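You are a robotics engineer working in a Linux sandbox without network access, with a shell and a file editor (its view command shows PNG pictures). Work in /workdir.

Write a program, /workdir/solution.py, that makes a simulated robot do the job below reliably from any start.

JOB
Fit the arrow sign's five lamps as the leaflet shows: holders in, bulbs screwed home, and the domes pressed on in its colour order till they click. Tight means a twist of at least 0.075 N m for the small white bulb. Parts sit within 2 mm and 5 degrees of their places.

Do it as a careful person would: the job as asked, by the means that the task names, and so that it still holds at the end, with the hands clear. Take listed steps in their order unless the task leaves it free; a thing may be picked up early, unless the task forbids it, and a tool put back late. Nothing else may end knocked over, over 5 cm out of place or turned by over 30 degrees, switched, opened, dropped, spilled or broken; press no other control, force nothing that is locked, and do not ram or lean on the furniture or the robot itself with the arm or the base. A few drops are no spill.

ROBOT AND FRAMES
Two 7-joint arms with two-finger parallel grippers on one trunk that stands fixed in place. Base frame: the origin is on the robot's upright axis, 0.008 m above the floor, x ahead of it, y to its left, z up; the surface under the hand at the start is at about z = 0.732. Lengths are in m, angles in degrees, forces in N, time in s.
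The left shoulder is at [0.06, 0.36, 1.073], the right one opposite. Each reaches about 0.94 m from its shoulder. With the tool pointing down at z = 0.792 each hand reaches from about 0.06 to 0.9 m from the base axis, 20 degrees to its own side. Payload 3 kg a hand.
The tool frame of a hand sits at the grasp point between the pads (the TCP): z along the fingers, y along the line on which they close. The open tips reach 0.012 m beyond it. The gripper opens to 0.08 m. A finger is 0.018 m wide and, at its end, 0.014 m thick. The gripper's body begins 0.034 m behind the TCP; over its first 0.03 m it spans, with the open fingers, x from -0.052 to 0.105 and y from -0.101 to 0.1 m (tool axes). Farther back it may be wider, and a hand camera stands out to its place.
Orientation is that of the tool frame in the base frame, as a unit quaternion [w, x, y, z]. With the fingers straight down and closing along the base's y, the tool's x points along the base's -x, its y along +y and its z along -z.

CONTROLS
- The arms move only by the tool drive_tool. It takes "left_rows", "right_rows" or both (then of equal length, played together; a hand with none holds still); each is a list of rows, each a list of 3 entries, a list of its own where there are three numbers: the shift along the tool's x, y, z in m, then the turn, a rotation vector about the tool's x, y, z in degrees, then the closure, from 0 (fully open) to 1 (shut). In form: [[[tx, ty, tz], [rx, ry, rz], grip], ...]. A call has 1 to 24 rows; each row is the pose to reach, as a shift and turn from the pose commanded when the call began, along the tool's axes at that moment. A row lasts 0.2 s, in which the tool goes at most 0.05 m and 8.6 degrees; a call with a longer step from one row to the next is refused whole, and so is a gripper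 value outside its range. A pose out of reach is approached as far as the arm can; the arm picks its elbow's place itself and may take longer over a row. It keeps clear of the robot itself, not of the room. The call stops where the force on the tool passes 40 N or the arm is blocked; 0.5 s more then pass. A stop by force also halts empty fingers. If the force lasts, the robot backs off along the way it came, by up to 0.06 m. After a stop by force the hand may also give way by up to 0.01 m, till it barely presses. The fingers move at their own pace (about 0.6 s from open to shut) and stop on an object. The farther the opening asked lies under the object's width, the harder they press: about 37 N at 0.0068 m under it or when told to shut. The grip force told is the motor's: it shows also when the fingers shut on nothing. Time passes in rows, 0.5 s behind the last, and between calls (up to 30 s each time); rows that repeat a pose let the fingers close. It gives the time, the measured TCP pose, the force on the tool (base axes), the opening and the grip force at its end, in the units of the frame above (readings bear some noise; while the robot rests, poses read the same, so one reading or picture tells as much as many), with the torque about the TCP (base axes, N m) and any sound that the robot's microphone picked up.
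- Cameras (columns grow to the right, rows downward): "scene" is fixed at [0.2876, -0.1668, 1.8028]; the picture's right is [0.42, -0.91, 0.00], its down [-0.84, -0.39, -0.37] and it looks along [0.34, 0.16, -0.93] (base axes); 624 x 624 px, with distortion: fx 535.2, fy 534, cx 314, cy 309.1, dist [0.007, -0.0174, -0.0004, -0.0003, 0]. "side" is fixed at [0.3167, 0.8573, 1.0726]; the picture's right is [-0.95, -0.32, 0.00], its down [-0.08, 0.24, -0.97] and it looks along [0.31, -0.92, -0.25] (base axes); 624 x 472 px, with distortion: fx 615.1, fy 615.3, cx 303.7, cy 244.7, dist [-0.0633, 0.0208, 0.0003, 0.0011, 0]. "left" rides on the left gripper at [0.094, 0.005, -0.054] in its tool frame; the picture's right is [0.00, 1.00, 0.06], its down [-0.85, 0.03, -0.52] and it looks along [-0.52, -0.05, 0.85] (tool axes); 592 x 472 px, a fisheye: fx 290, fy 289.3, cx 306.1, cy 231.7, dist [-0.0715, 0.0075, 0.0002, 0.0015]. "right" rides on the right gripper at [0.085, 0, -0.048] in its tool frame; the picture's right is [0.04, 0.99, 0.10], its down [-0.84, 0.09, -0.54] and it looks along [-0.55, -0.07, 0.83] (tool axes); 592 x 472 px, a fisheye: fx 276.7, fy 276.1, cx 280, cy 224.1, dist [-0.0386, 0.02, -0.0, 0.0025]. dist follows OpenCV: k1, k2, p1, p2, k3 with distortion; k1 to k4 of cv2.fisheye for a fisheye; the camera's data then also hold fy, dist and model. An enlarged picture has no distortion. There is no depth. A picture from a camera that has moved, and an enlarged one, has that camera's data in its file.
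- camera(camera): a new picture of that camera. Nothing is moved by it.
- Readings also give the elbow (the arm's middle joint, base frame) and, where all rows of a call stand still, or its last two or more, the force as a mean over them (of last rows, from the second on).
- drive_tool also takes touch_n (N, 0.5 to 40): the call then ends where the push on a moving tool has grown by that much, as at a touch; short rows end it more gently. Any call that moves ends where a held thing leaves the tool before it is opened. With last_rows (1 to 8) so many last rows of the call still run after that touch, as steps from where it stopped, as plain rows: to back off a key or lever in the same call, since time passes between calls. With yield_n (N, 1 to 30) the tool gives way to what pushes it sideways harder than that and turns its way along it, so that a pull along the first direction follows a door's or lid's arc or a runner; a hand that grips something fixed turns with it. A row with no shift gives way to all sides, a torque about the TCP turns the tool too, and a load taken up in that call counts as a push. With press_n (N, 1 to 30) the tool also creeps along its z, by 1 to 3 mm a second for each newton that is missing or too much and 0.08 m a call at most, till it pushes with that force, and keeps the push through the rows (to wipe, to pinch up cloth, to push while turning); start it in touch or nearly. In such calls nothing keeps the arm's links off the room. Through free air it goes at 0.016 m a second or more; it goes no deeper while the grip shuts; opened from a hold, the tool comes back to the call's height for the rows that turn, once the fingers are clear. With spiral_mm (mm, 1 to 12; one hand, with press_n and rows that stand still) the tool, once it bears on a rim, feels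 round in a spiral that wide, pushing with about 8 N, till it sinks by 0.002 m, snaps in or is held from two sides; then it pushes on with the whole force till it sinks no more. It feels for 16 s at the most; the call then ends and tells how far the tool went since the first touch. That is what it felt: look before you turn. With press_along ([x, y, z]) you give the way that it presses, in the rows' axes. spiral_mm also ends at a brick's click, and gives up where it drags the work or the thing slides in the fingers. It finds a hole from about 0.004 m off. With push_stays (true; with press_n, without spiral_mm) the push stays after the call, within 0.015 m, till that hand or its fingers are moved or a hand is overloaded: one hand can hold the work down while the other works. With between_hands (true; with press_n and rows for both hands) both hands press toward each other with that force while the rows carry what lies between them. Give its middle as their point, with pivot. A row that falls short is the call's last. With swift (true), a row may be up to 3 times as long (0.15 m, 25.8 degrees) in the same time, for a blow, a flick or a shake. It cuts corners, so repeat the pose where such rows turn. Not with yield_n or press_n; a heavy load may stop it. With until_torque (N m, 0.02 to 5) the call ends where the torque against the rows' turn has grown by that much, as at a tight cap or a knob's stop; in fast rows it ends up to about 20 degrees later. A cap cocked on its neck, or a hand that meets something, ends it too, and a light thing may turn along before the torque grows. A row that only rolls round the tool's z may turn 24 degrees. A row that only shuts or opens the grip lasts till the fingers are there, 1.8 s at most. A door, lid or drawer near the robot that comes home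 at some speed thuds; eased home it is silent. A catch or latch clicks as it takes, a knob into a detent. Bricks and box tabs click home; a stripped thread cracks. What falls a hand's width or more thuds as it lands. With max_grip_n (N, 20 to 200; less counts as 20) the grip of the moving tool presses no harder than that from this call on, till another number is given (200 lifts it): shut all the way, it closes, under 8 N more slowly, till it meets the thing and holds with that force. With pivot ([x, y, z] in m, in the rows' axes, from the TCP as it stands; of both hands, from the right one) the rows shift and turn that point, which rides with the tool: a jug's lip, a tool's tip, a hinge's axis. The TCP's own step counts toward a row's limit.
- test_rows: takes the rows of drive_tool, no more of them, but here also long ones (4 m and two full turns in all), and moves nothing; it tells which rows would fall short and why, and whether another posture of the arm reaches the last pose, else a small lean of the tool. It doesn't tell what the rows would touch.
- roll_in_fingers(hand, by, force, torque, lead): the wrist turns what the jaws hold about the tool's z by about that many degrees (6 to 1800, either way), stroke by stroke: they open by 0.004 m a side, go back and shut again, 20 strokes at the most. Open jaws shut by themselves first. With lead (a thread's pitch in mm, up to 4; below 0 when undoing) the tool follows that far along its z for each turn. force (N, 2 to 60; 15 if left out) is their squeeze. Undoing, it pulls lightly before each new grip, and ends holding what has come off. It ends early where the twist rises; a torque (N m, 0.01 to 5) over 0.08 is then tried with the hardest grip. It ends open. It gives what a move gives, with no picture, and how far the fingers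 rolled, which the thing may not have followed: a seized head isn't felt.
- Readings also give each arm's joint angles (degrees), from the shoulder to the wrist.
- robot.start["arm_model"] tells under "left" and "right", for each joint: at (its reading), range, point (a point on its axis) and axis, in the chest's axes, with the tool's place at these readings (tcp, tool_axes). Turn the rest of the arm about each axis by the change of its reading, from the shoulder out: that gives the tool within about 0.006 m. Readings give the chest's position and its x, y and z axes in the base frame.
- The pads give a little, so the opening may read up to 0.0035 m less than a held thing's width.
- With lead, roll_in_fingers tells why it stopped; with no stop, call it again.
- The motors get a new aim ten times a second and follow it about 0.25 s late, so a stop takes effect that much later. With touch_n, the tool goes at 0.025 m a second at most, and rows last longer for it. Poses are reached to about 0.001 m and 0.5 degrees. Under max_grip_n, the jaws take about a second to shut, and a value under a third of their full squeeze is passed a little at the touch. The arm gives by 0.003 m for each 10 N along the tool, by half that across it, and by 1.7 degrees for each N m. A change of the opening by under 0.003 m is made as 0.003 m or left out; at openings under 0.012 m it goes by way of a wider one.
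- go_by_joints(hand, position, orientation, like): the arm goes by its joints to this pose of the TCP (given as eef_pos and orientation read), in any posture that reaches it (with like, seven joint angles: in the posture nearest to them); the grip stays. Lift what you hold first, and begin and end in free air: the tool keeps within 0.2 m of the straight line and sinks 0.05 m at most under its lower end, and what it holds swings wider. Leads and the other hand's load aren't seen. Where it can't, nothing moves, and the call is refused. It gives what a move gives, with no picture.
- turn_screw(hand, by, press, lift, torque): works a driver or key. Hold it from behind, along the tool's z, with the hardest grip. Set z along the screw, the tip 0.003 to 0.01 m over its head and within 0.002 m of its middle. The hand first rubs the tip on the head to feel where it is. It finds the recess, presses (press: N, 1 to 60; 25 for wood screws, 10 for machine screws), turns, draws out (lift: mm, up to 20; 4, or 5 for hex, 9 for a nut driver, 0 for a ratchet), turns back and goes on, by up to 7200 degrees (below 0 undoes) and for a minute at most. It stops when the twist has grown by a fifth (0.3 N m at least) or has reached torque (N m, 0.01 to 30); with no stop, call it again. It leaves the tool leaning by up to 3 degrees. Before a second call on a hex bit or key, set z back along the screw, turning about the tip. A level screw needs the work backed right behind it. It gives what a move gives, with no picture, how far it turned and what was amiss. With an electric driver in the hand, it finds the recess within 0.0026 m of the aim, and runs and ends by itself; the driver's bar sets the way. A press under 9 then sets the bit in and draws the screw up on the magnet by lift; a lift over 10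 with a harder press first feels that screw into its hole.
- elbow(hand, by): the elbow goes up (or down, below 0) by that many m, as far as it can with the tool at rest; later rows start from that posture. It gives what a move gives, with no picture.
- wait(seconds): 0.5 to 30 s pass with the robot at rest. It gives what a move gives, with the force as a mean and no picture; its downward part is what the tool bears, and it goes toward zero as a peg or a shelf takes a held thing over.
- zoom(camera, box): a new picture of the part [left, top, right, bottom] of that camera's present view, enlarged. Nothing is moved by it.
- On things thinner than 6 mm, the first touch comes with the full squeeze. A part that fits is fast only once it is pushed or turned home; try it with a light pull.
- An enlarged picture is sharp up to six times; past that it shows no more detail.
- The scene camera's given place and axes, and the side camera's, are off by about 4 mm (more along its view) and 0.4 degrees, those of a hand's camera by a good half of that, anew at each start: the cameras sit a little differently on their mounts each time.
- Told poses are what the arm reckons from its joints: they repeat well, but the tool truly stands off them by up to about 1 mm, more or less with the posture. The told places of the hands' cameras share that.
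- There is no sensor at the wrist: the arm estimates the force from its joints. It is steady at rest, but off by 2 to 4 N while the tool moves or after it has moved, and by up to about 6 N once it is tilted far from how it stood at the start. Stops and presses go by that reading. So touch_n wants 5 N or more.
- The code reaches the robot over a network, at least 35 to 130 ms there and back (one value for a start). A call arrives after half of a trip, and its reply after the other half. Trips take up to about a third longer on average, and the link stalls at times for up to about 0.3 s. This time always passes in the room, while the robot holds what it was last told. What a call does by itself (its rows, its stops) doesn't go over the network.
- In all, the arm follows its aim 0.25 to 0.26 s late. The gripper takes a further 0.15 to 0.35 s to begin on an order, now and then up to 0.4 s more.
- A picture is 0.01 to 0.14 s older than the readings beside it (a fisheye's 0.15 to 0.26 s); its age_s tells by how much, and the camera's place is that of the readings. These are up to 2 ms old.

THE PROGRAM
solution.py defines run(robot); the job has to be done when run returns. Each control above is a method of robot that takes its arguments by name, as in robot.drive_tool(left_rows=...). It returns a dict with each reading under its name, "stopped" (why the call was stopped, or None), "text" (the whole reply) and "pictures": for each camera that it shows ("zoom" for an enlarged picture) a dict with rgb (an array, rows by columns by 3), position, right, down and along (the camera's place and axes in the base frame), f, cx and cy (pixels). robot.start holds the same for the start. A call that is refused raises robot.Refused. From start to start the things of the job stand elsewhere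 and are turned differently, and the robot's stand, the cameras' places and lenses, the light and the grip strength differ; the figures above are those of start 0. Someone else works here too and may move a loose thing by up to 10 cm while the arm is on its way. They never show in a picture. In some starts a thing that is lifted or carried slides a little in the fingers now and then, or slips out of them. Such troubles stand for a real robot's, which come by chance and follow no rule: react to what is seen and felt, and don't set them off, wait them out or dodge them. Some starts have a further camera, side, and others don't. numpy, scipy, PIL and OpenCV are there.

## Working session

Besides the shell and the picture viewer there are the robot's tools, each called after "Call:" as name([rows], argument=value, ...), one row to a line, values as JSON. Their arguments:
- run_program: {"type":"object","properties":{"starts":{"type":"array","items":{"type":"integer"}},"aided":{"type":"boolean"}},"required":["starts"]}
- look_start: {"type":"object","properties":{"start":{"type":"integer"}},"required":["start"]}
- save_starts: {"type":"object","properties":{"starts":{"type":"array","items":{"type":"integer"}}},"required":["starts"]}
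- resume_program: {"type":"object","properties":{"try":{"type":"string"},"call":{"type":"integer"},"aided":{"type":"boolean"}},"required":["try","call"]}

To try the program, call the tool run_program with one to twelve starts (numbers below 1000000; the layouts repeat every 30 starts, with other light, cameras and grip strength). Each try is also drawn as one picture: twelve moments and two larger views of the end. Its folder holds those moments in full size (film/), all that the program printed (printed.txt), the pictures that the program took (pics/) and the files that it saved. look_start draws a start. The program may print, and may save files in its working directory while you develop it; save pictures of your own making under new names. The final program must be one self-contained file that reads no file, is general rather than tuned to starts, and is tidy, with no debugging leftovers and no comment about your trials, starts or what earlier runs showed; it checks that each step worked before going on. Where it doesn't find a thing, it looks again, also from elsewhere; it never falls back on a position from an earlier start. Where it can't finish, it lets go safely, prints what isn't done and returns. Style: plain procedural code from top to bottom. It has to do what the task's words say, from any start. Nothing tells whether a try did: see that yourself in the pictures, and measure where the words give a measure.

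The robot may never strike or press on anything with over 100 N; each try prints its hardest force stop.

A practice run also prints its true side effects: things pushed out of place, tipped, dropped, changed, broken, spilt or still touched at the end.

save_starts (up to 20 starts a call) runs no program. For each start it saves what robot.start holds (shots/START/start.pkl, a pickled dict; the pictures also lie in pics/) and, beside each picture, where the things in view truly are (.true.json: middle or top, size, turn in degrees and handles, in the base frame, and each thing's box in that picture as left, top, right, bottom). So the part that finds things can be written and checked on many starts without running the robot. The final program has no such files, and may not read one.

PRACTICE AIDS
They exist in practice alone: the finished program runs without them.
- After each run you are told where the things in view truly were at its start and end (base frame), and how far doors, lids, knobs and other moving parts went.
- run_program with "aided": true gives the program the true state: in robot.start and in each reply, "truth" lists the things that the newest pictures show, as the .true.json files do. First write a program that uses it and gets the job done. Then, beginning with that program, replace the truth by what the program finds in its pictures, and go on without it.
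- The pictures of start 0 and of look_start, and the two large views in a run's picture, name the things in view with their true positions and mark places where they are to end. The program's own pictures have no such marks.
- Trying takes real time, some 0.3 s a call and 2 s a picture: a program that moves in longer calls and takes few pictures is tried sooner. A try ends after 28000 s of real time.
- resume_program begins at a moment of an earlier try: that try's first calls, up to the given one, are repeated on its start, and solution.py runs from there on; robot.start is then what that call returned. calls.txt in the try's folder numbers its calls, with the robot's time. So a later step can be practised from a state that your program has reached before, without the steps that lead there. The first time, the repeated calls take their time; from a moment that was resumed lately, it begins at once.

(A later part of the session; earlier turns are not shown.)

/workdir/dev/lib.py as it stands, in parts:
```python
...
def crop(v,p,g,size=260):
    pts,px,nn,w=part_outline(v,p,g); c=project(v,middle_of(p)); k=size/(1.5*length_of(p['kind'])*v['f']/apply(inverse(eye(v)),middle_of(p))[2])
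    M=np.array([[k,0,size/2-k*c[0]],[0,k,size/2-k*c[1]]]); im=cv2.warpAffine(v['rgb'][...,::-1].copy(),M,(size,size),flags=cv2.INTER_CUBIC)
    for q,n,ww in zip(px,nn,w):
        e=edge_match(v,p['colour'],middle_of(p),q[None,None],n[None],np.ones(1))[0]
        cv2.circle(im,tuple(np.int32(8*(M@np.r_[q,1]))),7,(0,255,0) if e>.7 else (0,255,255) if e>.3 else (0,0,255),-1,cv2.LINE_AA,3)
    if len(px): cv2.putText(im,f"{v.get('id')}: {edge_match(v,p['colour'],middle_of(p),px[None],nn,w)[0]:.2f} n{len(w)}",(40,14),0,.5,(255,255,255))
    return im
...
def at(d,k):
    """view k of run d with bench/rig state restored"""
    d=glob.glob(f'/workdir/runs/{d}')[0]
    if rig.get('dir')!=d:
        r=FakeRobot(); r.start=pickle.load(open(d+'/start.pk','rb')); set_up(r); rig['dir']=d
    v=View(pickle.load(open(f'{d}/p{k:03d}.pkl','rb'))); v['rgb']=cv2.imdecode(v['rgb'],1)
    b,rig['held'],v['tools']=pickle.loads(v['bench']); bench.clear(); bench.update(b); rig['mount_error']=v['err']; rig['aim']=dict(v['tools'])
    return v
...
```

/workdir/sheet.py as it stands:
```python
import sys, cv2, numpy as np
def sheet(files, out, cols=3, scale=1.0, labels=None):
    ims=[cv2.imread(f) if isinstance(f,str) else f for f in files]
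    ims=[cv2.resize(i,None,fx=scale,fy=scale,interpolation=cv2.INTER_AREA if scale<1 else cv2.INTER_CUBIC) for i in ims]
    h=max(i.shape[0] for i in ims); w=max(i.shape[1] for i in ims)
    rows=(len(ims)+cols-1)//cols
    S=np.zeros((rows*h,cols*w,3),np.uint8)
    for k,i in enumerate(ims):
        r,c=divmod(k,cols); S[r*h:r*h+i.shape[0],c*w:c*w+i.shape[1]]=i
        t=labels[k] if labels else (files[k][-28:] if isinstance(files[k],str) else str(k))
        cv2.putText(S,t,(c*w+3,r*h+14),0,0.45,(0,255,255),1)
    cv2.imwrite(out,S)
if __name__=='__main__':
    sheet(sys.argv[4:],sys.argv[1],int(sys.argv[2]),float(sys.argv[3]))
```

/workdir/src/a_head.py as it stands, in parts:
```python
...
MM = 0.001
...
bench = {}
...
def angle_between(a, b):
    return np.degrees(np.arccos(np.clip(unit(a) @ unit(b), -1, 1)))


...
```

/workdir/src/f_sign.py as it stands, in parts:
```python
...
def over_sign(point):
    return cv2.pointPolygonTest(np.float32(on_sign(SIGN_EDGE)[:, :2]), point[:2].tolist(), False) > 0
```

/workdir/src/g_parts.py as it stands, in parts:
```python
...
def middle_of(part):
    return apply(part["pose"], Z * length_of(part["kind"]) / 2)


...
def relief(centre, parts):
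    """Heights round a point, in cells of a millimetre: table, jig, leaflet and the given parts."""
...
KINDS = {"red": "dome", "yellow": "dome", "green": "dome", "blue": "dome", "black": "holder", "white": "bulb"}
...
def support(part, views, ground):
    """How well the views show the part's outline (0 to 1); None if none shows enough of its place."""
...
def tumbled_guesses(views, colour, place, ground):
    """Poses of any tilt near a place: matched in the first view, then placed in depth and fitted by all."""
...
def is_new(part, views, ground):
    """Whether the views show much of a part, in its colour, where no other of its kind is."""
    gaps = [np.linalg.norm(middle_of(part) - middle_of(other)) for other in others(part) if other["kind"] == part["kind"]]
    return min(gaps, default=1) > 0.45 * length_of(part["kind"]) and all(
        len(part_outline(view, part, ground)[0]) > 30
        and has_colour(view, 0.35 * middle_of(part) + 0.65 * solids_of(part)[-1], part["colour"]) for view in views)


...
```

Call:
run_program(starts=[0,3,5,7,11,13,19,22], aided=true)

```text
start 0: the program ran to its end; ended at 1539 s after 715 calls; force stops 0; side effects: none; picture: runs/025_start0/film.png
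truly, at the start (base frame, m): black lamp holder middle [0.614, 0.281, 0.757], turned 161.0 degrees; black lamp holder middle [0.513, 0.173, 0.757], turned 106.0 degrees; black lamp holder middle [0.654, 0.263, 0.757], turned 21.0 degrees; black lamp holder middle [0.785, 0.23, 0.757], turned 162.0 degrees; black lamp holder middle [0.754, 0.051, 0.757], turned -13.0 degrees; small white bulb middle [0.721, 0.29, 0.752], turned 54.0 degrees; yellow lamp dome middle [0.729, -0.19, 0.769], turned 23.0 degrees; small white bulb middle [0.65, 0.379, 0.743], turned 101.0 degrees; red lamp dome middle [0.765, -0.015, 0.769], turned 168.0 degrees; small white bulb middle [0.802, 0.023, 0.752], turned -83.0 degrees; blue lamp dome middle [0.5, -0.349, 0.769], turned -36.0 degrees; small white bulb middle [0.713, -0.104, 0.752], turned -96.0 degrees; yellow lamp dome middle [0.632, -0.436, 0.769], turned -12.0 degrees; small white bulb middle [0.768, -0.105, 0.752], turned -2.0 degrees; green lamp dome middle [0.715, -0.435, 0.769], turned -36.0 degrees; arrow sign body middle [0.58, -0.07, 0.756], turned -93.0 degrees
truly, at the end (base frame, m): black lamp holder middle [0.581, -0.047, 0.768], turned 178.0 degrees; black lamp holder middle [0.585, 0.028, 0.768], turned -2.0 degrees; black lamp holder middle [0.59, 0.102, 0.768], turned 88.0 degrees; black lamp holder middle [0.577, -0.122, 0.768], turned 178.0 degrees; black lamp holder middle [0.573, -0.197, 0.768], turned -2.0 degrees; small white bulb middle [0.585, 0.028, 0.791], turned 152.0 degrees; yellow lamp dome middle [0.59, 0.102, 0.791], turned -30.0 degrees; small white bulb middle [0.59, 0.102, 0.791], turned 152.0 degrees; red lamp dome middle [0.585, 0.027, 0.791], turned 139.0 degrees; small white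 bulb middle [0.573, -0.197, 0.791], turned 150.0 degrees; blue lamp dome middle [0.581, -0.047, 0.791], turned -65.0 degrees; small white bulb middle [0.581, -0.047, 0.791], turned 63.0 degrees; yellow lamp dome middle [0.577, -0.122, 0.791], turned 144.0 degrees; small white bulb middle [0.577, -0.122, 0.791], turned 150.0 degrees; green lamp dome middle [0.573, -0.197, 0.791], turned -27.0 degrees; green t-shirt middle [0.549, -0.62, 0.764], its own corners (two of the hem, then the upper outer ends) [[0.47, -0.62, 0.734], [0.542, -0.616, 0.734], [0.593, -0.721, 0.734], [0.499, -0.54, 0.734]], the middle of its top edge [0.631, -0.647, 0.737], 21% lying open
Lamp 3: the holder slipped from the left hand
Lamp 5: the holder slipped from the left hand
Lamp 2: the bulb slipped from the left hand
Lamp 3: the bulb slipped from the right hand
Lamp 4: the bulb slipped from the right hand
Lamp 4: the dome slipped from the right hand
Lamp 5: the dome slipped from the right hand
All five lamps are fitted.

start 3: the program ran to its end; ended at 2279 s after 1047 calls; force stops 0; side effects: none; picture: runs/025_start3/film.png
truly, at the start (base frame, m): black lamp holder middle [0.614, 0.249, 0.753], turned -144.0 degrees; black lamp holder middle [0.501, -0.205, 0.753], turned 110.0 degrees; black lamp holder middle [0.677, 0.2, 0.761], turned 104.0 degrees; black lamp holder middle [0.686, 0.132, 0.761], turned -90.0 degrees; black lamp holder middle [0.826, -0.07, 0.761], turned 66.0 degrees; small white bulb middle [0.801, 0.177, 0.757], turned 56.0 degrees; yellow lamp dome middle [0.774, -0.357, 0.774], turned 178.0 degrees; small white bulb middle [0.823, 0.121, 0.757], turned 49.0 degrees; red lamp dome middle [0.748, -0.523, 0.774], turned 121.0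 degrees; small white bulb middle [0.824, -0.032, 0.757], turned -65.0 degrees; blue lamp dome middle [0.812, -0.271, 0.774], turned -57.0 degrees; small white bulb middle [0.757, -0.157, 0.757], turned -31.0 degrees; yellow lamp dome middle [0.524, -0.44, 0.774], turned 141.0 degrees; small white bulb middle [0.78, 0.064, 0.757], turned 164.0 degrees; green lamp dome middle [0.724, -0.475, 0.774], turned -79.0 degrees; arrow sign body middle [0.622, -0.156, 0.76], turned -89.0 degrees
truly, at the end (base frame, m): black lamp holder middle [0.622, -0.135, 0.773], turned -89.0 degrees; black lamp holder middle [0.618, 0.011, 0.773], turned 92.0 degrees; black lamp holder middle [0.62, -0.062, 0.773], turned -179.0 degrees; black lamp holder middle [0.624, -0.208, 0.773], turned -179.0 degrees; black lamp holder middle [0.625, -0.281, 0.773], turned 1.0 degrees; small white bulb middle [0.624, -0.208, 0.795], turned -60.0 degrees; yellow lamp dome middle [0.618, 0.011, 0.795], turned 146.0 degrees; small white bulb middle [0.622, -0.135, 0.795], turned -80.0 degrees; red lamp dome middle [0.62, -0.062, 0.795], turned -12.0 degrees; small white bulb middle [0.62, -0.062, 0.795], turned -84.0 degrees; blue lamp dome middle [0.622, -0.135, 0.795], turned -81.0 degrees; small white bulb middle [0.618, 0.011, 0.795], turned -84.0 degrees; yellow lamp dome middle [0.385, 0.038, 0.765], turned 110.0 degrees; small white bulb middle [0.625, -0.281, 0.795], turned -91.0 degrees; green lamp dome middle [0.724, -0.475, 0.774], turned -79.0 degrees; arrow sign body middle [0.622, -0.157, 0.76], turned -89.0 degrees
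Lamp 1: the holder slipped from the right hand
Lamp 3: the bulb slipped from the right hand
Lamp 2: the right hand stopped: stopped in row 14 (right hand): the held thing left the tool; the commanded pose is now the measured one
Lamp 4: the right hand stopped: stopped in row 5 (right hand): the held thing left the tool; the commanded pose is now the measured one
Lamp 4: the dome slipped from the left hand
Lamp 4: the yellow dome is not where it was
Lamp 4: the yellow dome is not where it was
Lamp 4: the yellow dome is not where it was
Lamp 4: the yellow dome is not where it was
Lamp 4: the yellow dome is not where it was
Lamp 4: the left hand closed to 0 mm on the dome
Lamp 4: the yellow dome is not where it was
Lamp 4: the yellow dome is not where it was
Lamp 4: the yellow dome is not where it was
Lamp 4: the yellow dome is not where it was
Not done: the dome of lamp 4 could not be fitted; still to fit: dome 4, dome 5

start 5: the program ran to its end; ended at 827 s after 357 calls; force stops 8, the hardest at 45 N; side effects: none; picture: runs/025_start5/film.png
truly, at the start (base frame, m): black lamp holder middle [0.614, 0.261, 0.773], turned -35.0 degrees; black lamp holder middle [0.479, 0.208, 0.764], turned -118.0 degrees; black lamp holder middle [0.706, 0.197, 0.773], turned -139.0 degrees; black lamp holder middle [0.728, 0.366, 0.76], turned -10.0 degrees; black lamp holder middle [0.829, -0.173, 0.773], turned -45.0 degrees; small white bulb middle [0.695, 0.342, 0.76], turned 78.0 degrees; yellow lamp dome middle [0.782, -0.34, 0.785], turned 2.0 degrees; small white bulb middle [0.831, 0.232, 0.767], turned 63.0 degrees; red lamp dome middle [0.622, -0.432, 0.781], turned -169.0 degrees; small white bulb middle [0.784, 0.123, 0.768], turned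 -87.0 degrees; blue lamp dome middle [0.831, -0.224, 0.785], turned 37.0 degrees; small white bulb middle [0.829, 0.048, 0.768], turned -145.0 degrees; yellow lamp dome middle [0.806, -0.111, 0.785], turned -148.0 degrees; small white bulb middle [0.758, -0.049, 0.768], turned -88.0 degrees; green lamp dome middle [0.532, -0.395, 0.781], turned -145.0 degrees; arrow sign body middle [0.629, -0.047, 0.772], turned -85.0 degrees
truly, at the end (base frame, m): black lamp holder middle [0.618, 0.118, 0.789], turned 6.0 degrees; black lamp holder middle [0.45, 0.096, 0.764], turned -132.0 degrees; black lamp holder middle [0.706, 0.198, 0.773], turned -139.0 degrees; black lamp holder middle [0.728, 0.366, 0.76], turned -10.0 degrees; black lamp holder middle [0.829, -0.173, 0.773], turned -45.0 degrees; small white bulb middle [0.695, 0.342, 0.76], turned 78.0 degrees; yellow lamp dome middle [0.782, -0.34, 0.785], turned 2.0 degrees; small white bulb middle [0.832, 0.232, 0.767], turned 61.0 degrees; red lamp dome middle [0.622, -0.432, 0.781], turned -169.0 degrees; small white bulb middle [0.785, 0.124, 0.768], turned -87.0 degrees; blue lamp dome middle [0.832, -0.224, 0.785], turned 37.0 degrees; small white bulb middle [0.829, 0.048, 0.768], turned -145.0 degrees; yellow lamp dome middle [0.807, -0.111, 0.785], turned -148.0 degrees; small white bulb middle [0.759, -0.049, 0.768], turned -88.0 degrees; green lamp dome middle [0.531, -0.395, 0.781], turned -145.0 degrees; green t-shirt middle [0.673, -0.596, 0.782], its own corners (two of the hem, then the upper outer ends) [[0.594, -0.607, 0.751], [0.665, -0.593, 0.751], [0.73, -0.69, 0.751], [0.611, -0.524, 0.751]], the middle of its top edge [0.758, -0.611, 0.755], 21% lying open
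Lamp 1: the holder slipped from the left hand
Lamp 1: no room for the left hand at the holder
Lamp 1: the holder does not go into its seat
Lamp 1: the holder does not go into its seat
Lamp 1: the holder does not go into its seat
Lamp 1: the holder does not go into its seat
Lamp 1: seat 1 is not seen
Lamp 1: seat 1 is not seen
Lamp 1: seat 1 is not seen
Lamp 1: seat 1 is not seen
Lamp 1: seat 1 is not seen
Lamp 1: the right hand closed to 0 mm on the holder
Not done: the holder of lamp 1 could not be fitted; still to fit: holder 1, holder 2, holder 3, holder 4, holder 5, bulb 1, bulb 2, bulb 3, bulb 4, bulb 5, dome 1, dome 2, dome 3, dome 4, dome 5

start 7: the program ran to its end; ended at 1674 s after 770 calls; force stops 0; side effects: none; picture: runs/025_start7/film.png
truly, at the start (base frame, m): black lamp holder middle [0.507, 0.289, 0.762], turned 45.0 degrees; black lamp holder middle [0.466, 0.12, 0.748], turned -5.0 degrees; black lamp holder middle [0.775, 0.27, 0.762], turned 147.0 degrees; black lamp holder middle [0.823, 0.209, 0.762], turned -162.0 degrees; black lamp holder middle [0.757, 0.006, 0.762], turned -40.0 degrees; small white bulb middle [0.706, 0.236, 0.757], turned 176.0 degrees; yellow lamp dome middle [0.572, -0.329, 0.774], turned 176.0 degrees; small white bulb middle [0.748, 0.34, 0.757], turned 99.0 degrees; red lamp dome middle [0.834, -0.193, 0.774], turned 22.0 degrees; small white bulb middle [0.715, 0.172, 0.757], turned 171.0 degrees; blue lamp dome middle [0.78, -0.054, 0.774], turned -141.0 degrees; small white bulb middle [0.78, -0.164, 0.757], turned -157.0 degrees; yellow lamp dome middle [0.716, -0.418, 0.774], turned -70.0 degrees; small white bulb middle [0.827, 0.023, 0.757], turned 86.0 degrees; green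 lamp dome middle [0.747, -0.317, 0.774], turned -120.0 degrees; arrow sign body middle [0.64, -0.048, 0.761], turned -84.0 degrees
truly, at the end (base frame, m): black lamp holder middle [0.629, 0.047, 0.773], turned 98.0 degrees; black lamp holder middle [0.655, -0.175, 0.773], turned -173.0 degrees; black lamp holder middle [0.621, 0.121, 0.773], turned -172.0 degrees; black lamp holder middle [0.638, -0.027, 0.773], turned -82.0 degrees; black lamp holder middle [0.647, -0.101, 0.773], turned 7.0 degrees; small white bulb middle [0.638, -0.027, 0.796], turned 59.0 degrees; yellow lamp dome middle [0.647, -0.101, 0.796], turned -73.0 degrees; small white bulb middle [0.621, 0.121, 0.796], turned 53.0 degrees; red lamp dome middle [0.629, 0.047, 0.796], turned -12.0 degrees; small white bulb middle [0.647, -0.101, 0.796], turned 30.0 degrees; blue lamp dome middle [0.638, -0.027, 0.796], turned -42.0 degrees; small white bulb middle [0.629, 0.047, 0.796], turned 59.0 degrees; yellow lamp dome middle [0.621, 0.122, 0.796], turned -108.0 degrees; small white bulb middle [0.655, -0.175, 0.796], turned 91.0 degrees; green lamp dome middle [0.655, -0.175, 0.796], turned -168.0 degrees; green t-shirt middle [0.702, -0.595, 0.769], its own corners (two of the hem, then the upper outer ends) [[0.624, -0.609, 0.739], [0.695, -0.592, 0.739], [0.762, -0.688, 0.739], [0.639, -0.525, 0.739]], the middle of its top edge [0.788, -0.608, 0.743], 21% lying open
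Lamp 1: the left hand closed to 0 mm on the holder
Lamp 1: the holder slipped from the left hand
Lamp 2: the bulb slipped from the left hand
Lamp 3: the bulb slipped from the left hand
Lamp 5: the bulb slipped from the left hand
Lamp 1: the dome slipped from the right hand
Lamp 2: the dome slipped from the right hand
All five lamps are fitted.

start 11: the program ran to its end; ended at 1063 s after 471 calls; force stops 0; side effects: none; picture: runs/025_start11/film.png
truly, at the start (base frame, m): black lamp holder middle [0.497, 0.286, 0.754], turned -169.0 degrees; black lamp holder middle [0.583, 0.415, 0.763], turned -24.0 degrees; black lamp holder middle [0.683, 0.544, 0.754], turned -90.0 degrees; black lamp holder middle [0.698, 0.382, 0.763], turned 129.0 degrees; black lamp holder middle [0.824, 0.061, 0.763], turned -161.0 degrees; small white bulb middle [0.778, 0.529, 0.749], turned 0.0 degrees; yellow lamp dome middle [0.732, -0.011, 0.775], turned 21.0 degrees; small white bulb middle [0.805, 0.452, 0.758], turned 40.0 degrees; red lamp dome middle [0.768, 0.076, 0.775], turned -168.0 degrees; small white bulb middle [0.822, 0.298, 0.758], turned 39.0 degrees; blue lamp dome middle [0.744, -0.121, 0.775], turned -176.0 degrees; small white bulb middle [0.827, 0.181, 0.758], turned 33.0 degrees; yellow lamp dome middle [0.662, -0.262, 0.767], turned 0.0 degrees; small white bulb middle [0.824, 0.358, 0.758], turned -148.0 degrees; green lamp dome middle [0.766, -0.248, 0.767], turned -51.0 degrees; green t-shirt middle [0.628, -0.409, 0.772], its own corners (two of the hem, then the upper outer ends) [[0.55, -0.415, 0.741], [0.621, -0.405, 0.741], [0.679, -0.507, 0.741], [0.572, -0.333, 0.741]], the middle of its top edge [0.713, -0.43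, 0.745], 21% lying open
truly, at the end (base frame, m): black lamp holder middle [0.623, 0.163, 0.774], turned -89.0 degrees; black lamp holder middle [0.621, 0.305, 0.774], turned 1.0 degrees; black lamp holder middle [0.622, 0.234, 0.774], turned -89.0 degrees; black lamp holder middle [0.624, 0.091, 0.774], turned -179.0 degrees; black lamp holder middle [0.621, 0.017, 0.78], turned -10.0 degrees; small white bulb middle [0.778, 0.529, 0.749], turned 0.0 degrees; yellow lamp dome middle [0.733, -0.011, 0.775], turned 21.0 degrees; small white bulb middle [0.805, 0.452, 0.758], turned 40.0 degrees; red lamp dome middle [0.445, -0.002, 0.767], turned 156.0 degrees; small white bulb middle [0.822, 0.298, 0.758], turned 39.0 degrees; blue lamp dome middle [0.744, -0.121, 0.775], turned -176.0 degrees; small white bulb middle [0.827, 0.181, 0.758], turned 33.0 degrees; yellow lamp dome middle [0.662, -0.262, 0.767], turned 0.0 degrees; small white bulb middle [0.824, 0.358, 0.758], turned -148.0 degrees; green lamp dome middle [0.766, -0.248, 0.767], turned -51.0 degrees; green t-shirt middle [0.628, -0.409, 0.772], its own corners (two of the hem, then the upper outer ends) [[0.55, -0.415, 0.741], [0.621, -0.405, 0.741], [0.679, -0.507, 0.741], [0.572, -0.333, 0.741]], the middle of its top edge [0.713, -0.43, 0.745], 21% lying open
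Lamp 1: the holder slipped from the left hand
Lamp 4: the holder slipped from the left hand
Lamp 5: the holder slipped from the right hand
Not done: no black holder is found where a hand can take it; still to fit: holder 5, bulb 1, bulb 2, bulb 3, bulb 4, bulb 5, dome 1, dome 2, dome 3, dome 4, dome 5

start 13: the program ran to its end; ended at 854 s after 392 calls; force stops 2, the hardest at 43 N; side effects: none; picture: runs/025_start13/film.png
truly, at the start (base frame, m): black lamp holder middle [0.452, 0.136, 0.752], turned -158.0 degrees; black lamp holder middle [0.521, 0.079, 0.76], turned -37.0 degrees; black lamp holder middle [0.695, 0.455, 0.752], turned -153.0 degrees; black lamp holder middle [0.858, 0.26, 0.76], turned -176.0 degrees; black lamp holder middle [0.744, -0.004, 0.76], turned -92.0 degrees; small white bulb middle [0.902, 0.495, 0.747], turned -131.0 degrees; yellow lamp dome middle [0.77, -0.149, 0.772], turned -126.0 degrees; small white bulb middle [0.734, 0.386, 0.755], turned 148.0 degrees; red lamp dome middle [0.462, -0.183, 0.764], turned 44.0 degrees; small white bulb middle [0.79, -0.065, 0.755], turned 34.0 degrees; green lamp dome middle [0.571, -0.34, 0.764], turned 98.0 degrees; small white bulb middle [0.81, 0.262, 0.755], turned -23.0 degrees; yellow lamp dome middle [0.774, 0.075, 0.772], turned 20.0 degrees; small white bulb middle [0.788, 0.128, 0.755], turned 103.0 degrees; blue lamp dome middle [0.561, -0.23, 0.772], turned -62.0 degrees; arrow sign body middle [0.618, 0.061, 0.759], turned -95.0 degrees
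truly, at the end (base frame, m): black lamp holder middle [0.428, -0.039, 0.752], turned -165.0 degrees; black lamp holder middle [0.52, 0.079, 0.76], turned -37.0 degrees; black lamp holder middle [0.632, 0.221, 0.774], turned -95.0 degrees; black lamp holder middle [0.857, 0.261, 0.76], turned -176.0 degrees; black lamp holder middle [0.743, -0.004, 0.76], turned -92.0 degrees; small white bulb middle [0.902, 0.495, 0.747], turned -131.0 degrees; yellow lamp dome middle [0.769, -0.149, 0.772], turned -125.0 degrees; small white bulb middle [0.733, 0.386, 0.755], turned 148.0 degrees; red lamp dome middle [0.462, -0.183, 0.764], turned 44.0 degrees; small white bulb middle [0.79, -0.065, 0.755], turned 34.0 degrees; green lamp dome middle [0.571, -0.34, 0.764], turned 98.0 degrees; small white bulb middle [0.809, 0.262, 0.755], turned -23.0 degrees; yellow lamp dome middle [0.774, 0.075, 0.772], turned 20.0 degrees; small white bulb middle [0.787, 0.128, 0.755], turned 107.0 degrees; blue lamp dome middle [0.561, -0.23, 0.772], turned -62.0 degrees; green t-shirt middle [0.563, -0.487, 0.769], its own corners (two of the hem, then the upper outer ends) [[0.484, -0.484, 0.738], [0.557, -0.482, 0.738], [0.603, -0.589, 0.738], [0.516, -0.405, 0.738]], the middle of its top edge [0.645, -0.517, 0.742], 21% lying open
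Lamp 1: the holder slipped from the left hand
Lamp 1: the holder sits askew in the left hand
Lamp 1: the holder sits askew in the left hand
Lamp 1: the holder sits askew in the left hand
Lamp 1: the holder sits askew in the left hand
Lamp 1: the holder sits askew in the left hand
Lamp 1: the holder sits askew in the left hand
Lamp 1: the holder sits askew in the left hand
Lamp 1: the holder sits askew in the left hand
Lamp 1: the holder sits askew in the left hand
Lamp 1: the left hand stopped: stopped in row 4 (left hand): the force on the tool passed its limit at 43 N (the readings are from after the stop); the commanded pose is now the measured one
Lamp 1: the left hand stopped: stopped in row 4 (left hand): the force on the tool passed its limit at 42 N (the readings are from after the stop); the commanded pose is now the measured one
Not done: the holder of lamp 1 could not be fitted; still to fit: holder 1, holder 2, holder 3, holder 4, holder 5, bulb 1, bulb 2, bulb 3, bulb 4, bulb 5, dome 1, dome 2, dome 3, dome 4, dome 5

start 19: the program ran to its end; ended at 1616 s after 758 calls; force stops 0; side effects: none; picture: runs/025_start19/film.png
truly, at the start (base frame, m): black lamp holder middle [0.353, 0.244, 0.755], turned -47.0 degrees; black lamp holder middle [0.458, 0.224, 0.755], turned 63.0 degrees; black lamp holder middle [0.627, 0.423, 0.764], turned 15.0 degrees; black lamp holder middle [0.655, 0.324, 0.764], turned 49.0 degrees; black lamp holder middle [0.762, 0.244, 0.764], turned -61.0 degrees; small white bulb middle [0.722, 0.436, 0.759], turned 95.0 degrees; yellow lamp dome middle [0.757, -0.247, 0.776], turned -174.0 degrees; small white bulb middle [0.79, 0.357, 0.759], turned -66.0 degrees; red lamp dome middle [0.376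, -0.232, 0.768], turned 56.0 degrees; small white bulb middle [0.807, 0.09, 0.759], turned 165.0 degrees; blue lamp dome middle [0.744, -0.074, 0.776], turned -36.0 degrees; small white bulb middle [0.771, 0.137, 0.759], turned 78.0 degrees; yellow lamp dome middle [0.671, -0.313, 0.776], turned 26.0 degrees; small white bulb middle [0.732, 0.027, 0.759], turned -103.0 degrees; green lamp dome middle [0.725, -0.148, 0.776], turned 117.0 degrees; arrow sign body middle [0.597, 0.055, 0.763], turned -87.0 degrees
truly, at the end (base frame, m): black lamp holder middle [0.597, 0.078, 0.775], turned -176.0 degrees; black lamp holder middle [0.588, 0.225, 0.775], turned 95.0 degrees; black lamp holder middle [0.601, 0.004, 0.775], turned 5.0 degrees; black lamp holder middle [0.592, 0.151, 0.775], turned 95.0 degrees; black lamp holder middle [0.606, -0.069, 0.775], turned 3.0 degrees; small white bulb middle [0.597, 0.078, 0.798], turned 98.0 degrees; yellow lamp dome middle [0.601, 0.004, 0.798], turned 168.0 degrees; small white bulb middle [0.592, 0.151, 0.798], turned 126.0 degrees; red lamp dome middle [0.592, 0.151, 0.798], turned 6.0 degrees; small white bulb middle [0.606, -0.069, 0.798], turned 164.0 degrees; blue lamp dome middle [0.597, 0.078, 0.798], turned -80.0 degrees; small white bulb middle [0.601, 0.004, 0.798], turned 102.0 degrees; yellow lamp dome middle [0.588, 0.225, 0.798], turned 149.0 degrees; small white bulb middle [0.588, 0.225, 0.798], turned 102.0 degrees; green lamp dome middle [0.606, -0.069, 0.798], turned 60.0 degrees; green t-shirt middle [0.63, -0.495, 0.772], its own corners (two of the hem, then the upper outer ends) [[0.551, -0.504, 0.741], [0.622, -0.491, 0.741], [0.685, -0.59, 0.741], [0.57, -0.421, 0.741]], the middle of its top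 edge [0.715, -0.512, 0.745], 21% lying open
Lamp 1: the holder slipped from the left hand
Lamp 4: the holder slipped from the left hand
Lamp 5: the holder slipped from the left hand
Lamp 5: the bulb slipped from the left hand
Lamp 1: the dome slipped from the right hand
Lamp 2: the dome slipped from the left hand
Lamp 5: the dome slipped from the right hand
All five lamps are fitted.

start 22: the program ran to its end; ended at 1700 s after 769 calls; force stops 0; side effects: none; picture: runs/025_start22/film.png
truly, at the start (base frame, m): black lamp holder middle [0.622, 0.412, 0.761], turned 34.0 degrees; black lamp holder middle [0.541, 0.304, 0.761], turned -44.0 degrees; black lamp holder middle [0.856, 0.291, 0.761], turned 41.0 degrees; black lamp holder middle [0.722, 0.388, 0.761], turned 16.0 degrees; black lamp holder middle [0.817, 0.069, 0.761], turned -160.0 degrees; small white bulb middle [0.817, 0.321, 0.756], turned 45.0 degrees; yellow lamp dome middle [0.832, -0.03, 0.773], turned -90.0 degrees; small white bulb middle [0.735, 0.355, 0.756], turned 114.0 degrees; red lamp dome middle [0.756, -0.322, 0.77], turned 31.0 degrees; small white bulb middle [0.764, 0.125, 0.756], turned 33.0 degrees; blue lamp dome middle [0.823, -0.144, 0.773], turned 87.0 degrees; small white bulb middle [0.829, 0.196, 0.756], turned -119.0 degrees; yellow lamp dome middle [0.533, -0.338, 0.765], turned 171.0 degrees; small white bulb middle [0.844, 0.151, 0.756], turned 168.0 degrees; green lamp dome middle [0.548, -0.248, 0.773], turned -35.0 degrees; arrow sign body middle [0.643, 0.061, 0.76], turned -91.0 degrees
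truly, at the end (base frame, m): black lamp holder middle [0.644, 0.154, 0.772], turned 90.0 degrees; black lamp holder middle [0.643, 0.083, 0.772], turned -1.0 degrees; black lamp holder middle [0.643, 0.011, 0.772], turned 89.0 degrees; black lamp holder middle [0.644, 0.226, 0.772], turned 90.0 degrees; black lamp holder middle [0.642, -0.061, 0.772], turned -179.0 degrees; small white bulb middle [0.644, 0.226, 0.794], turned 51.0 degrees; yellow lamp dome middle [0.832, -0.03, 0.773], turned -90.0 degrees; small white bulb middle [0.643, 0.083, 0.794], turned 44.0 degrees; red lamp dome middle [0.466, 0.008, 0.764], turned 58.0 degrees; small white bulb middle [0.644, 0.154, 0.794], turned 25.0 degrees; blue lamp dome middle [0.823, -0.144, 0.773], turned 87.0 degrees; small white bulb middle [0.643, 0.011, 0.794], turned 73.0 degrees; yellow lamp dome middle [0.644, 0.226, 0.794], turned -46.0 degrees; small white bulb middle [0.642, -0.061, 0.794], turned 28.0 degrees; green lamp dome middle [0.548, -0.248, 0.773], turned -35.0 degrees; green t-shirt middle [0.635, -0.49, 0.77], its own corners (two of the hem, then the upper outer ends) [[0.555, -0.494, 0.739], [0.628, -0.486, 0.739], [0.683, -0.588, 0.739], [0.581, -0.412, 0.739]], the middle of its top edge [0.718, -0.513, 0.743], 21% lying open
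Lamp 1: the holder slipped from the left hand
Lamp 3: the holder slipped from the left hand
Lamp 5: the holder slipped from the right hand
Lamp 2: the bulb slipped from the left hand
Lamp 1: the dome slipped from the left hand
Lamp 2: the dome slipped from the right hand
Lamp 2: the red dome is not where it was
Lamp 2: the left hand stopped: stopped in row 5 (left hand): the force on the tool changed by as much as was asked; the commanded pose now lies on the row's line, as far along as the tool got
Lamp 2: the red dome is not where it was
Lamp 2: the red dome is not where it was
Lamp 2: the left hand stopped: stopped in row 6 (left hand): the force on the tool changed by as much as was asked; the commanded pose now lies on the row's line, as far along as the tool got
Lamp 2: the red dome is not where it was
Lamp 2: the left hand stopped: stopped in row 5 (left hand): the force on the tool changed by as much as was asked; the commanded pose now lies on the row's line, as far along as the tool got
Lamp 2: the left hand stopped: stopped in row 5 (left hand): the force on the tool changed by as much as was asked; the commanded pose now lies on the row's line, as far along as the tool got
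Lamp 2: the left hand stopped: stopped in row 5 (left hand): the force on the tool changed by as much as was asked; the commanded pose now lies on the row's line, as far along as the tool got
Lamp 2: the left hand stopped: stopped in row 6 (left hand): the force on the tool changed by as much as was asked; the commanded pose now lies on the row's line, as far along as the tool got
Lamp 2: the red dome is not where it was
Not done: the dome of lamp 2 could not be fitted; still to fit: dome 2, dome 3, dome 4, dome 5
```

```bash
cd /workdir && cat > dev/ev.sh <<'EOF'
#!/bin/bash
# ev.sh run pattern n
grep -v 'seat score\|seat_offset\|press\|recover\|come_down:\|refit\|twist\|close_on\|pick_up:' /workdir/runs/$1/notes.txt | awk "/$2/{f=1} f" | cut -c1-170 | head -${3:-12}
EOF
chmod +x dev/ev.sh; grep -H 'discover_on_sign' runs/025*/notes.txt | cut -c6-150 | awk -F: 'c[$1]++<8'; for s in 5 13; do echo == $s; dev/ev.sh 025_start$s DROP 12; done; grep DROP runs/025_start{3,22,11}/notes.txt | cut -c1-90
```

```text
025_start0/notes.txt:#450 p108 discover_on_sign:
025_start0/notes.txt:#455 p110 discover_on_sign: ('white', array([ 576.3, -122.8,  795.5]), 'err [-0.7 -0.8 -0.5] tilt 4/0', np.float64(0.72))
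025_start11/notes.txt:#77 p30 discover_on_sign: ('black', array([622. , 306.1, 772.3]), 'err [ 1.   1.1 -1.7] tilt 3/0', np.float64(0.76))
025_start11/notes.txt:#170 p54 discover_on_sign: ('black', array([661.8, 238.1, 783.2]), 'err [-0.2  0.1  0.2] tilt 1/0', np.float64(0.85))
025_start11/notes.txt:#257 p72 discover_on_sign:
025_start11/notes.txt:#262 p74 discover_on_sign:
025_start11/notes.txt:#290 p88 discover_on_sign:
025_start11/notes.txt:#295 p90 discover_on_sign:
025_start11/notes.txt:#325 p104 discover_on_sign:
025_start11/notes.txt:#330 p106 discover_on_sign:
025_start13/notes.txt:#77 p30 discover_on_sign: ('black', array([634.9, 220.7, 773. ]), 'err [ 1.9 -0.3 -1. ] tilt 37/38', np.float64(0.69))
025_start19/notes.txt:#77 p30 discover_on_sign: ('black', array([587.4, 225.1, 774.7]), 'err [ 0.4  0.1 -0.3] tilt 1/0', np.float64(0.77))
025_start19/notes.txt:#218 p63 discover_on_sign:
025_start19/notes.txt:#223 p65 discover_on_sign:
025_start19/notes.txt:#252 p79 discover_on_sign:
025_start19/notes.txt:#257 p81 discover_on_sign: ('black', array([602. , -66.1, 781.1]), 'err [1.  0.9 0.1] tilt 58/56', np.float64(0.67))
025_start19/notes.txt:#733 p182 discover_on_sign:
025_start19/notes.txt:#738 p184 discover_on_sign: ('green', array([606.1, -69.2, 798.4]), 'err [ 0.1 -0.2 -0.6] tilt 1/0', np.float64(0.87))
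025_start22/notes.txt:#399 p95 discover_on_sign: ('white', array([643.5, 153.8, 799.3]), 'err [-0.5 -0.2  0.3] tilt 0/0', np.float64(0.81))
025_start3/notes.txt:#77 p30 discover_on_sign: ('black', array([618.5,  13.2, 771.6]), 'err [ 0.5  1.2 -1.4] tilt 1/0', np.float64(0.76))
025_start3/notes.txt:#361 p92 discover_on_sign:
025_start3/notes.txt:#365 p94 discover_on_sign:
025_start3/notes.txt:#700 p174 discover_on_sign:
025_start3/notes.txt:#704 p176 discover_on_sign:
025_start5/notes.txt:#74 p28 discover_on_sign: ('black', array([620.1, 116.7, 785.1]), 'err [ 1.1 -0.3 -1.9] tilt 33/33', np.float64(0.78))
025_start7/notes.txt:#90 p33 discover_on_sign: ('black', array([619.4, 122.9, 773.8]), 'err [-0.6  0.9  0.8] tilt 3/0', np.float64(0.8))
025_start7/notes.txt:#310 p87 discover_on_sign: ('white', array([628.8,  47.7, 801.6]), 'err [-0.2  0.7  0.6] tilt 2/0', np.float64(0.83))
025_start7/notes.txt:#666 p157 discover_on_sign: ('red', array([628.3,  47.2, 796.9]), 'err [-0.7 -0.8 -0.1] tilt 0/0', np.float64(0.9))
== 5
#54 p22 !! DROP left black travel [615.3 116.2 884.1]
#58 p22 !! line_up RuntimeError('the holder slipped from the left hand')
#70 p26 look_on_sign
#74 p28 discover_on_sign: ('black', array([620.1, 116.7, 785.1]), 'err [ 1.1 -0.3 -1.9] tilt 33/33', np.float64(0.78))
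#74 p28 come_down left black carry 4.21 at [625.2 116.7 798.3] w 19.61 30.61 yaw 4.62 [ 1.6  2.6 -0. ]
#76 p29 !! come_down RuntimeError('no room for the left hand at the holder')
#78 p29 look_on_sign
#78 p29 come_down right black head 0.0 at [478.9 208.  777.6] w 19.61 30.61 yaw 92.98 [ 0. -0.  0.]
#83 p31 forget come_down black [479.1 208.6 763.7] err [ 0.1  0.6 -0.3] tilt 0/0
#95 p33 entered holder 25.32 [0. 0. 0.]
#102 p35 entered holder 25.73 [0. 0. 0.]
#109 p37 entered holder 25.43 [0. 0. 0.]
== 13
#58 p24 !! DROP left black put_in [634.2 225.4 810.3]
#61 p24 !! put_in RuntimeError('the holder slipped from the left hand')
#73 p28 look_on_sign
#77 p30 discover_on_sign: ('black', array([634.9, 220.7, 773. ]), 'err [ 1.9 -0.3 -1. ] tilt 37/38', np.float64(0.69))
#77 p30 come_down left black head 0.0 at [452.5 135.3 766.7] w 19.69 30.69 yaw -68.53 [-0.  0.  0.]
#81 p32 forget come_down black [452.7 134.7 751.9] err [ 0.7 -1.3 -0.1] tilt 0/0
#93 p34 entered holder 20.1 [0. 0. 0.]
#97 p36 !! line_up RuntimeError('the holder sits askew in the left hand')
#99 p36 set_down left
#105 p36 look_on_sign
#105 p36 come_down left black head 0.0 at [428.5 -41.8 766.3] w 19.69 30.69 yaw -90.92 [-0.1 -0.1  0. ]
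#109 p38 forget come_down black [427.9 -41.  751.9] err [-0.1 -1.  -0.1] tilt 0/0
runs/025_start3/notes.txt:#57 p24 !! DROP right black put_in [618.2  12.7 811.8]
runs/025_start3/notes.txt:#340 p86 !! DROP right white travel [ 611.8 -128.7  874. ]
runs/025_start3/notes.txt:#601 p149 !! DROP right red pick_up [ 747.4 -525.1  799.4]
runs/025_start3/notes.txt:#753 p192 !! DROP left yellow pick_up [417.9  -1.7 795. ]
runs/025_start22/notes.txt:#54 p22 !! DROP left black travel [628.2 359.8 873.6]
runs/025_start22/notes.txt:#118 p37 !! DROP left black pick_up [542.2 304.2 856.6]
runs/025_start22/notes.txt:#231 p60 !! DROP right black pick_up [463.2   2.3 817.2]
runs/025_start22/notes.txt:#378 p89 !! DROP left white put_in [644.2 153.3 831.7]
runs/025_start22/notes.txt:#580 p129 !! DROP left yellow travel [608.4 184.3 874.2]
runs/025_start22/notes.txt:#626 p141 !! DROP right red pick_up [ 756.5 -326.2  841.8]
runs/025_start11/notes.txt:#58 p24 !! DROP left black put_in [621.5 305.1 812.3]
runs/025_start11/notes.txt:#150 p48 !! DROP left black travel [662.4 238.4 874.5]
runs/025_start11/notes.txt:#235 p66 !! DROP right black travel [626.1  21.2 860.9]
```

```bash
cd /workdir && grep -v 'seat score\|seat_offset\|press\|twist' runs/025_start3/notes.txt | awk '/yellow 3/{f=1} f' | cut -c1-190 | head -48; grep -n -B5 'left the tool' runs/025_start3/moves.txt | tail -9 | cut -c1-260; echo; dev/ev.sh 025_start22 '#626' 14
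```

```text
#674 p166 fit_part ======= yellow 3 real 1661 sim 1526.9
#674 p166 come_down right yellow head 0.01 at [ 524.7 -439.6  781.1] w 44.25 55.25 yaw 35.04 [ 0.6 -2.2  0. ]
#679 p168 forget come_down yellow [ 524.1 -440.6  776.6] err [ 0.1 -0.6  2.6] tilt 1/0
#682 p168 come_down: right yellow head 0.06 at [ 524.  -440.7  783.4] w 44.25 55.25 yaw 32.96 [ 0.9 -0.9  0. ]
#682 p168 close_on err [ 0.1 -0.6  2.6] tilt 1/0
#684 p168 !! pick_up RuntimeError('the right hand stopped: stopped in row 5 (right hand): the held thing left the tool; the commanded pose is now the measured one')
#684 p168 recover
#695 p172 look_on_sign
#700 p174 discover_on_sign:
#704 p176 discover_on_sign:
#704 p176 look_everywhere 2
#729 p188 look_on_sign
#729 p188 come_down right yellow carry 4.08 at [ 388.8 -629.9  763.7] w 45.25 56.25 yaw -43.72 [-0. -0.  0.]
#733 p190 forget come_down yellow [ 385.1 -626.2  760.7] err [ 1.1 -0.2 -0.3] tilt 90/90
#736 p190 come_down: right yellow carry 4.11 at [ 388.8 -629.9  763.7] w 45.25 56.25 yaw -44.98 [-0. -0.  0.]
#736 p190 close_on err [ 1.1 -0.2 -0.3] tilt 90/90
#738 p190 pick_up: got 44.3
#738 p190 set_down right
#743 p190 come_down left yellow foot 1.28 at [417.8  -1.4 764.2] w 46.26 57.26 yaw 0.0 [ 0.  -0.1  0. ]
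#748 p192 forget come_down yellow [439.5  -1.7 760.9] err [ 0.5  0.3 -0.1] tilt 90/90
#751 p192 come_down: left yellow foot 1.3 at [418.2  -2.2 763.9] w 46.26 57.26 yaw 1.18 [ 0. -0.  0.]
#751 p192 close_on err [ 0.5  0.3 -0.1] tilt 90/90
#753 p192 !! DROP left yellow pick_up [417.9  -1.7 795. ]
#756 p192 !! pick_up RuntimeError('the dome slipped from the left hand')
#756 p192 recover
#764 p194 look_on_sign
#764 p194 come_down right yellow head 0.0 at [476.7   5.8 771.9] w 44.25 55.25 yaw 91.66 [ 0.  0. -0.]
#768 p196 forget come_down yellow [475.6   2.9 760.8] err [ 1.6  5.9 -4.2] tilt 90/180
#771 p196 come_down: right yellow carry 4.28 at [476.3   8.  763.8] w 45.25 56.25 yaw 82.15 [-0.  0.  0.]
#771 p196 close_on err [ 1.6  5.9 -4.2] tilt 90/180
#773 p196 pick_up: got 44.3
#773 p196 set_down right
#778 p196 come_down left yellow foot 2.24 at [416.6  -0.9 763.7] w 46.26 57.26 yaw 0.23 [  0.1 -19.9   0. ]
#784 p198 forget come_down yellow [451.   -0.9 760.7] err [ 7.   1.1 -4.3] tilt 90/180
#784 p198 !! come_down RuntimeError('the yellow dome is not where it was')
#784 p198 recover
#791 p199 look_on_sign
#791 p199 come_down right yellow head 0.0 at [452.1  -1.6 771.9] w 44.25 55.25 yaw 94.15 [ 0. -0.  0.]
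#795 p201 forget come_down yellow [443.2   4.3 760.7] err [-0.8  6.3 -4.3] tilt 90/180
#798 p201 come_down: right yellow carry 4.02 at [442.4   9.5 763.7] w 45.25 56.25 yaw 99.37 [ 0.  0. -0.]
#798 p201 close_on err [-0.8  6.3 -4.3] tilt 90/180
#800 p201 pick_up: got 44.3
#800 p201 set_down right
#805 p201 come_down left yellow foot 1.26 at [416.4  39.1 763.7] w 46.26 57.26 yaw 0.23 [ 0.  -0.2  0. ]
#811 p203 forget come_down yellow [448.7  39.  760.6] err [ 5.7  1.  -4.4] tilt 90/180
#811 p203 !! come_down RuntimeError('the yellow dome is not where it was')
#811 p203 recover
#817 p204 look_on_sign
787:#606 p149 !! line_up RuntimeError('the right hand stopped: stopped in row 14 (right hand): the held thing left the tool; the commanded pose is now the measured one')
--
897-[681] t=1535.8 r {'max_grip_n': 20} p=[0.5239, -0.4411, 0.834] F=[-0.4, 0.8, -1.3] w=0.0554 g=0.1 q=[1, 14, -10, 143, 9, 22, -50]
898-[682] t=1538.6 r {'touch_n': 8} p=[0.5245, -0.4407, 0.7838] F=[-0.2, 0.3, 1.1] w=0.0554 g=0.1 q=[-1, 22, -7, 142, 13, 16, -53]
899-#682 p168 come_down: right yellow head 0.06 at [ 524.  -440.7  783.4] w 44.25 55.25 yaw 32.96 [ 0.9 -0.9  0. ]
900-#682 p168 close_on err [ 0.1 -0.6  2.6] tilt 1/0
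901-[683] t=1540.2 r {'max_grip_n': 45} p=[0.5245, -0.4407, 0.7837] F=[-0.2, 0.3, 1.0] w=0.0443 g=30.8 q=[-1, 22, -7, 142, 13, 16, -53]
902:[684] t=1541.7 r  p=[0.5239, -0.4406, 0.8622] F=[-0.1, 0.9, 0.5] w=0.0 g=23.0 q=[2, 9, -11, 144, 6, 26, -48] stopped in row 5 (right hand): the held thing left the tool; the commanded pose is now the measured one
903:#684 p168 !! pick_up RuntimeError('the right hand stopped: stopped in row 5 (right hand): the held thing left the tool; the commanded pose is now the measured one')

#626 p141 !! DROP right red pick_up [ 756.5 -326.2  841.8]
#629 p141 !! pick_up RuntimeError('the dome slipped from the right hand')
#634 p142 look_on_sign
#634 p142 come_down right red carry 4.01 at [ 767.1 -204.4  772.3] w 44.42 55.42 yaw 73.09 [ 0. -0.  0.]
#638 p144 forget come_down red [ 765.4 -209.9  769.4] err [ 0.4  2.1 -3.6] tilt 90/155
#643 p144 set_down right
#649 p144 come_down right red foot 1.27 at [441.7   4.1 764.4] w 45.41 56.41 yaw -0.23 [-0. -0.  0.]
#652 p145 forget come_down red [462.6   4.  761.4] err [-2.4  1.  -2.6] tilt 90/154
#652 p145 !! come_down RuntimeError('the red dome is not where it was')
#657 p146 look_on_sign
#657 p146 come_down left red head 0.0 at [460.3  -2.8 772.2] w 43.43 54.43 yaw -80.81 [-0. -0.  0.]
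#661 p148 forget come_down red [463.9   0.2 761. ] err [-1.1 -2.8 -3. ] tilt 90/154
#665 p148 !! come_down RuntimeError("the left hand stopped: stopped in row 5 (left hand): the force on the tool changed by as much as was asked; the commanded pose now li
#671 p149 look_on_sign
```

```bash
cd /workdir && cat > dev/t16.py <<'EOF'
# tumbled at the true place on logged pairs: run:k:colour
exec(open('/workdir/dev/lib.py').read())
ims=[]
for a in sys.argv[1:]:
    d,k,col=a.split(':'); k=int(k)
    V=[at(d,k+1),at(d,k)][::-1]
    bench['parts']=[p for p in bench['parts'] if p['seat'] is not None or not over_sign(middle_of(p))]
    for t in V[0]['truth']:
        c=np.array(t['centre'])
        if KINDS[col] in t['name'] and col in t['name'] and over_sign(c) and not any(np.linalg.norm(middle_of(p)-c)<.004 for p in bench['parts'] if p['colour']==col):
            g=relief(c,bench['parts']); F=tumbled_guesses(V,col,c+[.005,-.004,.01],g)
            S=[support(p,V,g) or 0 for p in F]; p=F[np.argmax(S)]
            print(a,[(round(float(s),2),round(angle_between(Z,f['pose'][:3,2]))) for s,f in zip(S,F)],(middle_of(p)-c)/MM,t['tilt'],is_new(p,V,g))
            ims+=[cv2.resize(V[1]['rgb'][...,::-1],(250,250))]+[crop(v,p,g,250) for v in V]
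sheet(ims,'/workdir/tmp/a.png',6,1)
EOF
python3 dev/t16.py 025_start11:72:black 025_start19:63:black 025_start13:28:black 025_start5:26:black
```

```text
025_start11:72:black [(0.46, 112), (0.43, 104), (0.47, 127), (0.49, 62), (0.47, 40), (0.42, 104), (0.43, 124), (0.38, 93), (0.45, 125), (0.55, 161)] [  7.19   4.43 -13.54] 54 True
025_start19:63:black [(0.48, 113), (0.43, 150), (0.4, 128), (0.31, 70), (0.39, 123), (0.42, 90), (0.39, 101), (0.36, 163), (0.39, 157), (0.41, 112)] [-1.53  0.17 -3.28] 56 True
025_start13:28:black [(0.53, 124), (0.68, 37), (0.6, 50), (0.47, 136), (0.57, 120), (0.53, 31), (0.55, 32), (0.67, 37), (0.49, 90), (0.53, 47)] [ 1.86 -0.27 -1.04] 38 True
025_start5:26:black [(0.55, 120), (0.49, 109), (0.66, 38), (0.78, 33), (0.67, 53), (0.58, 106), (0.53, 144), (0.44, 41), (0.5, 128), (0.47, 133)] [ 1.13 -0.29 -1.9 ] 33 True
```

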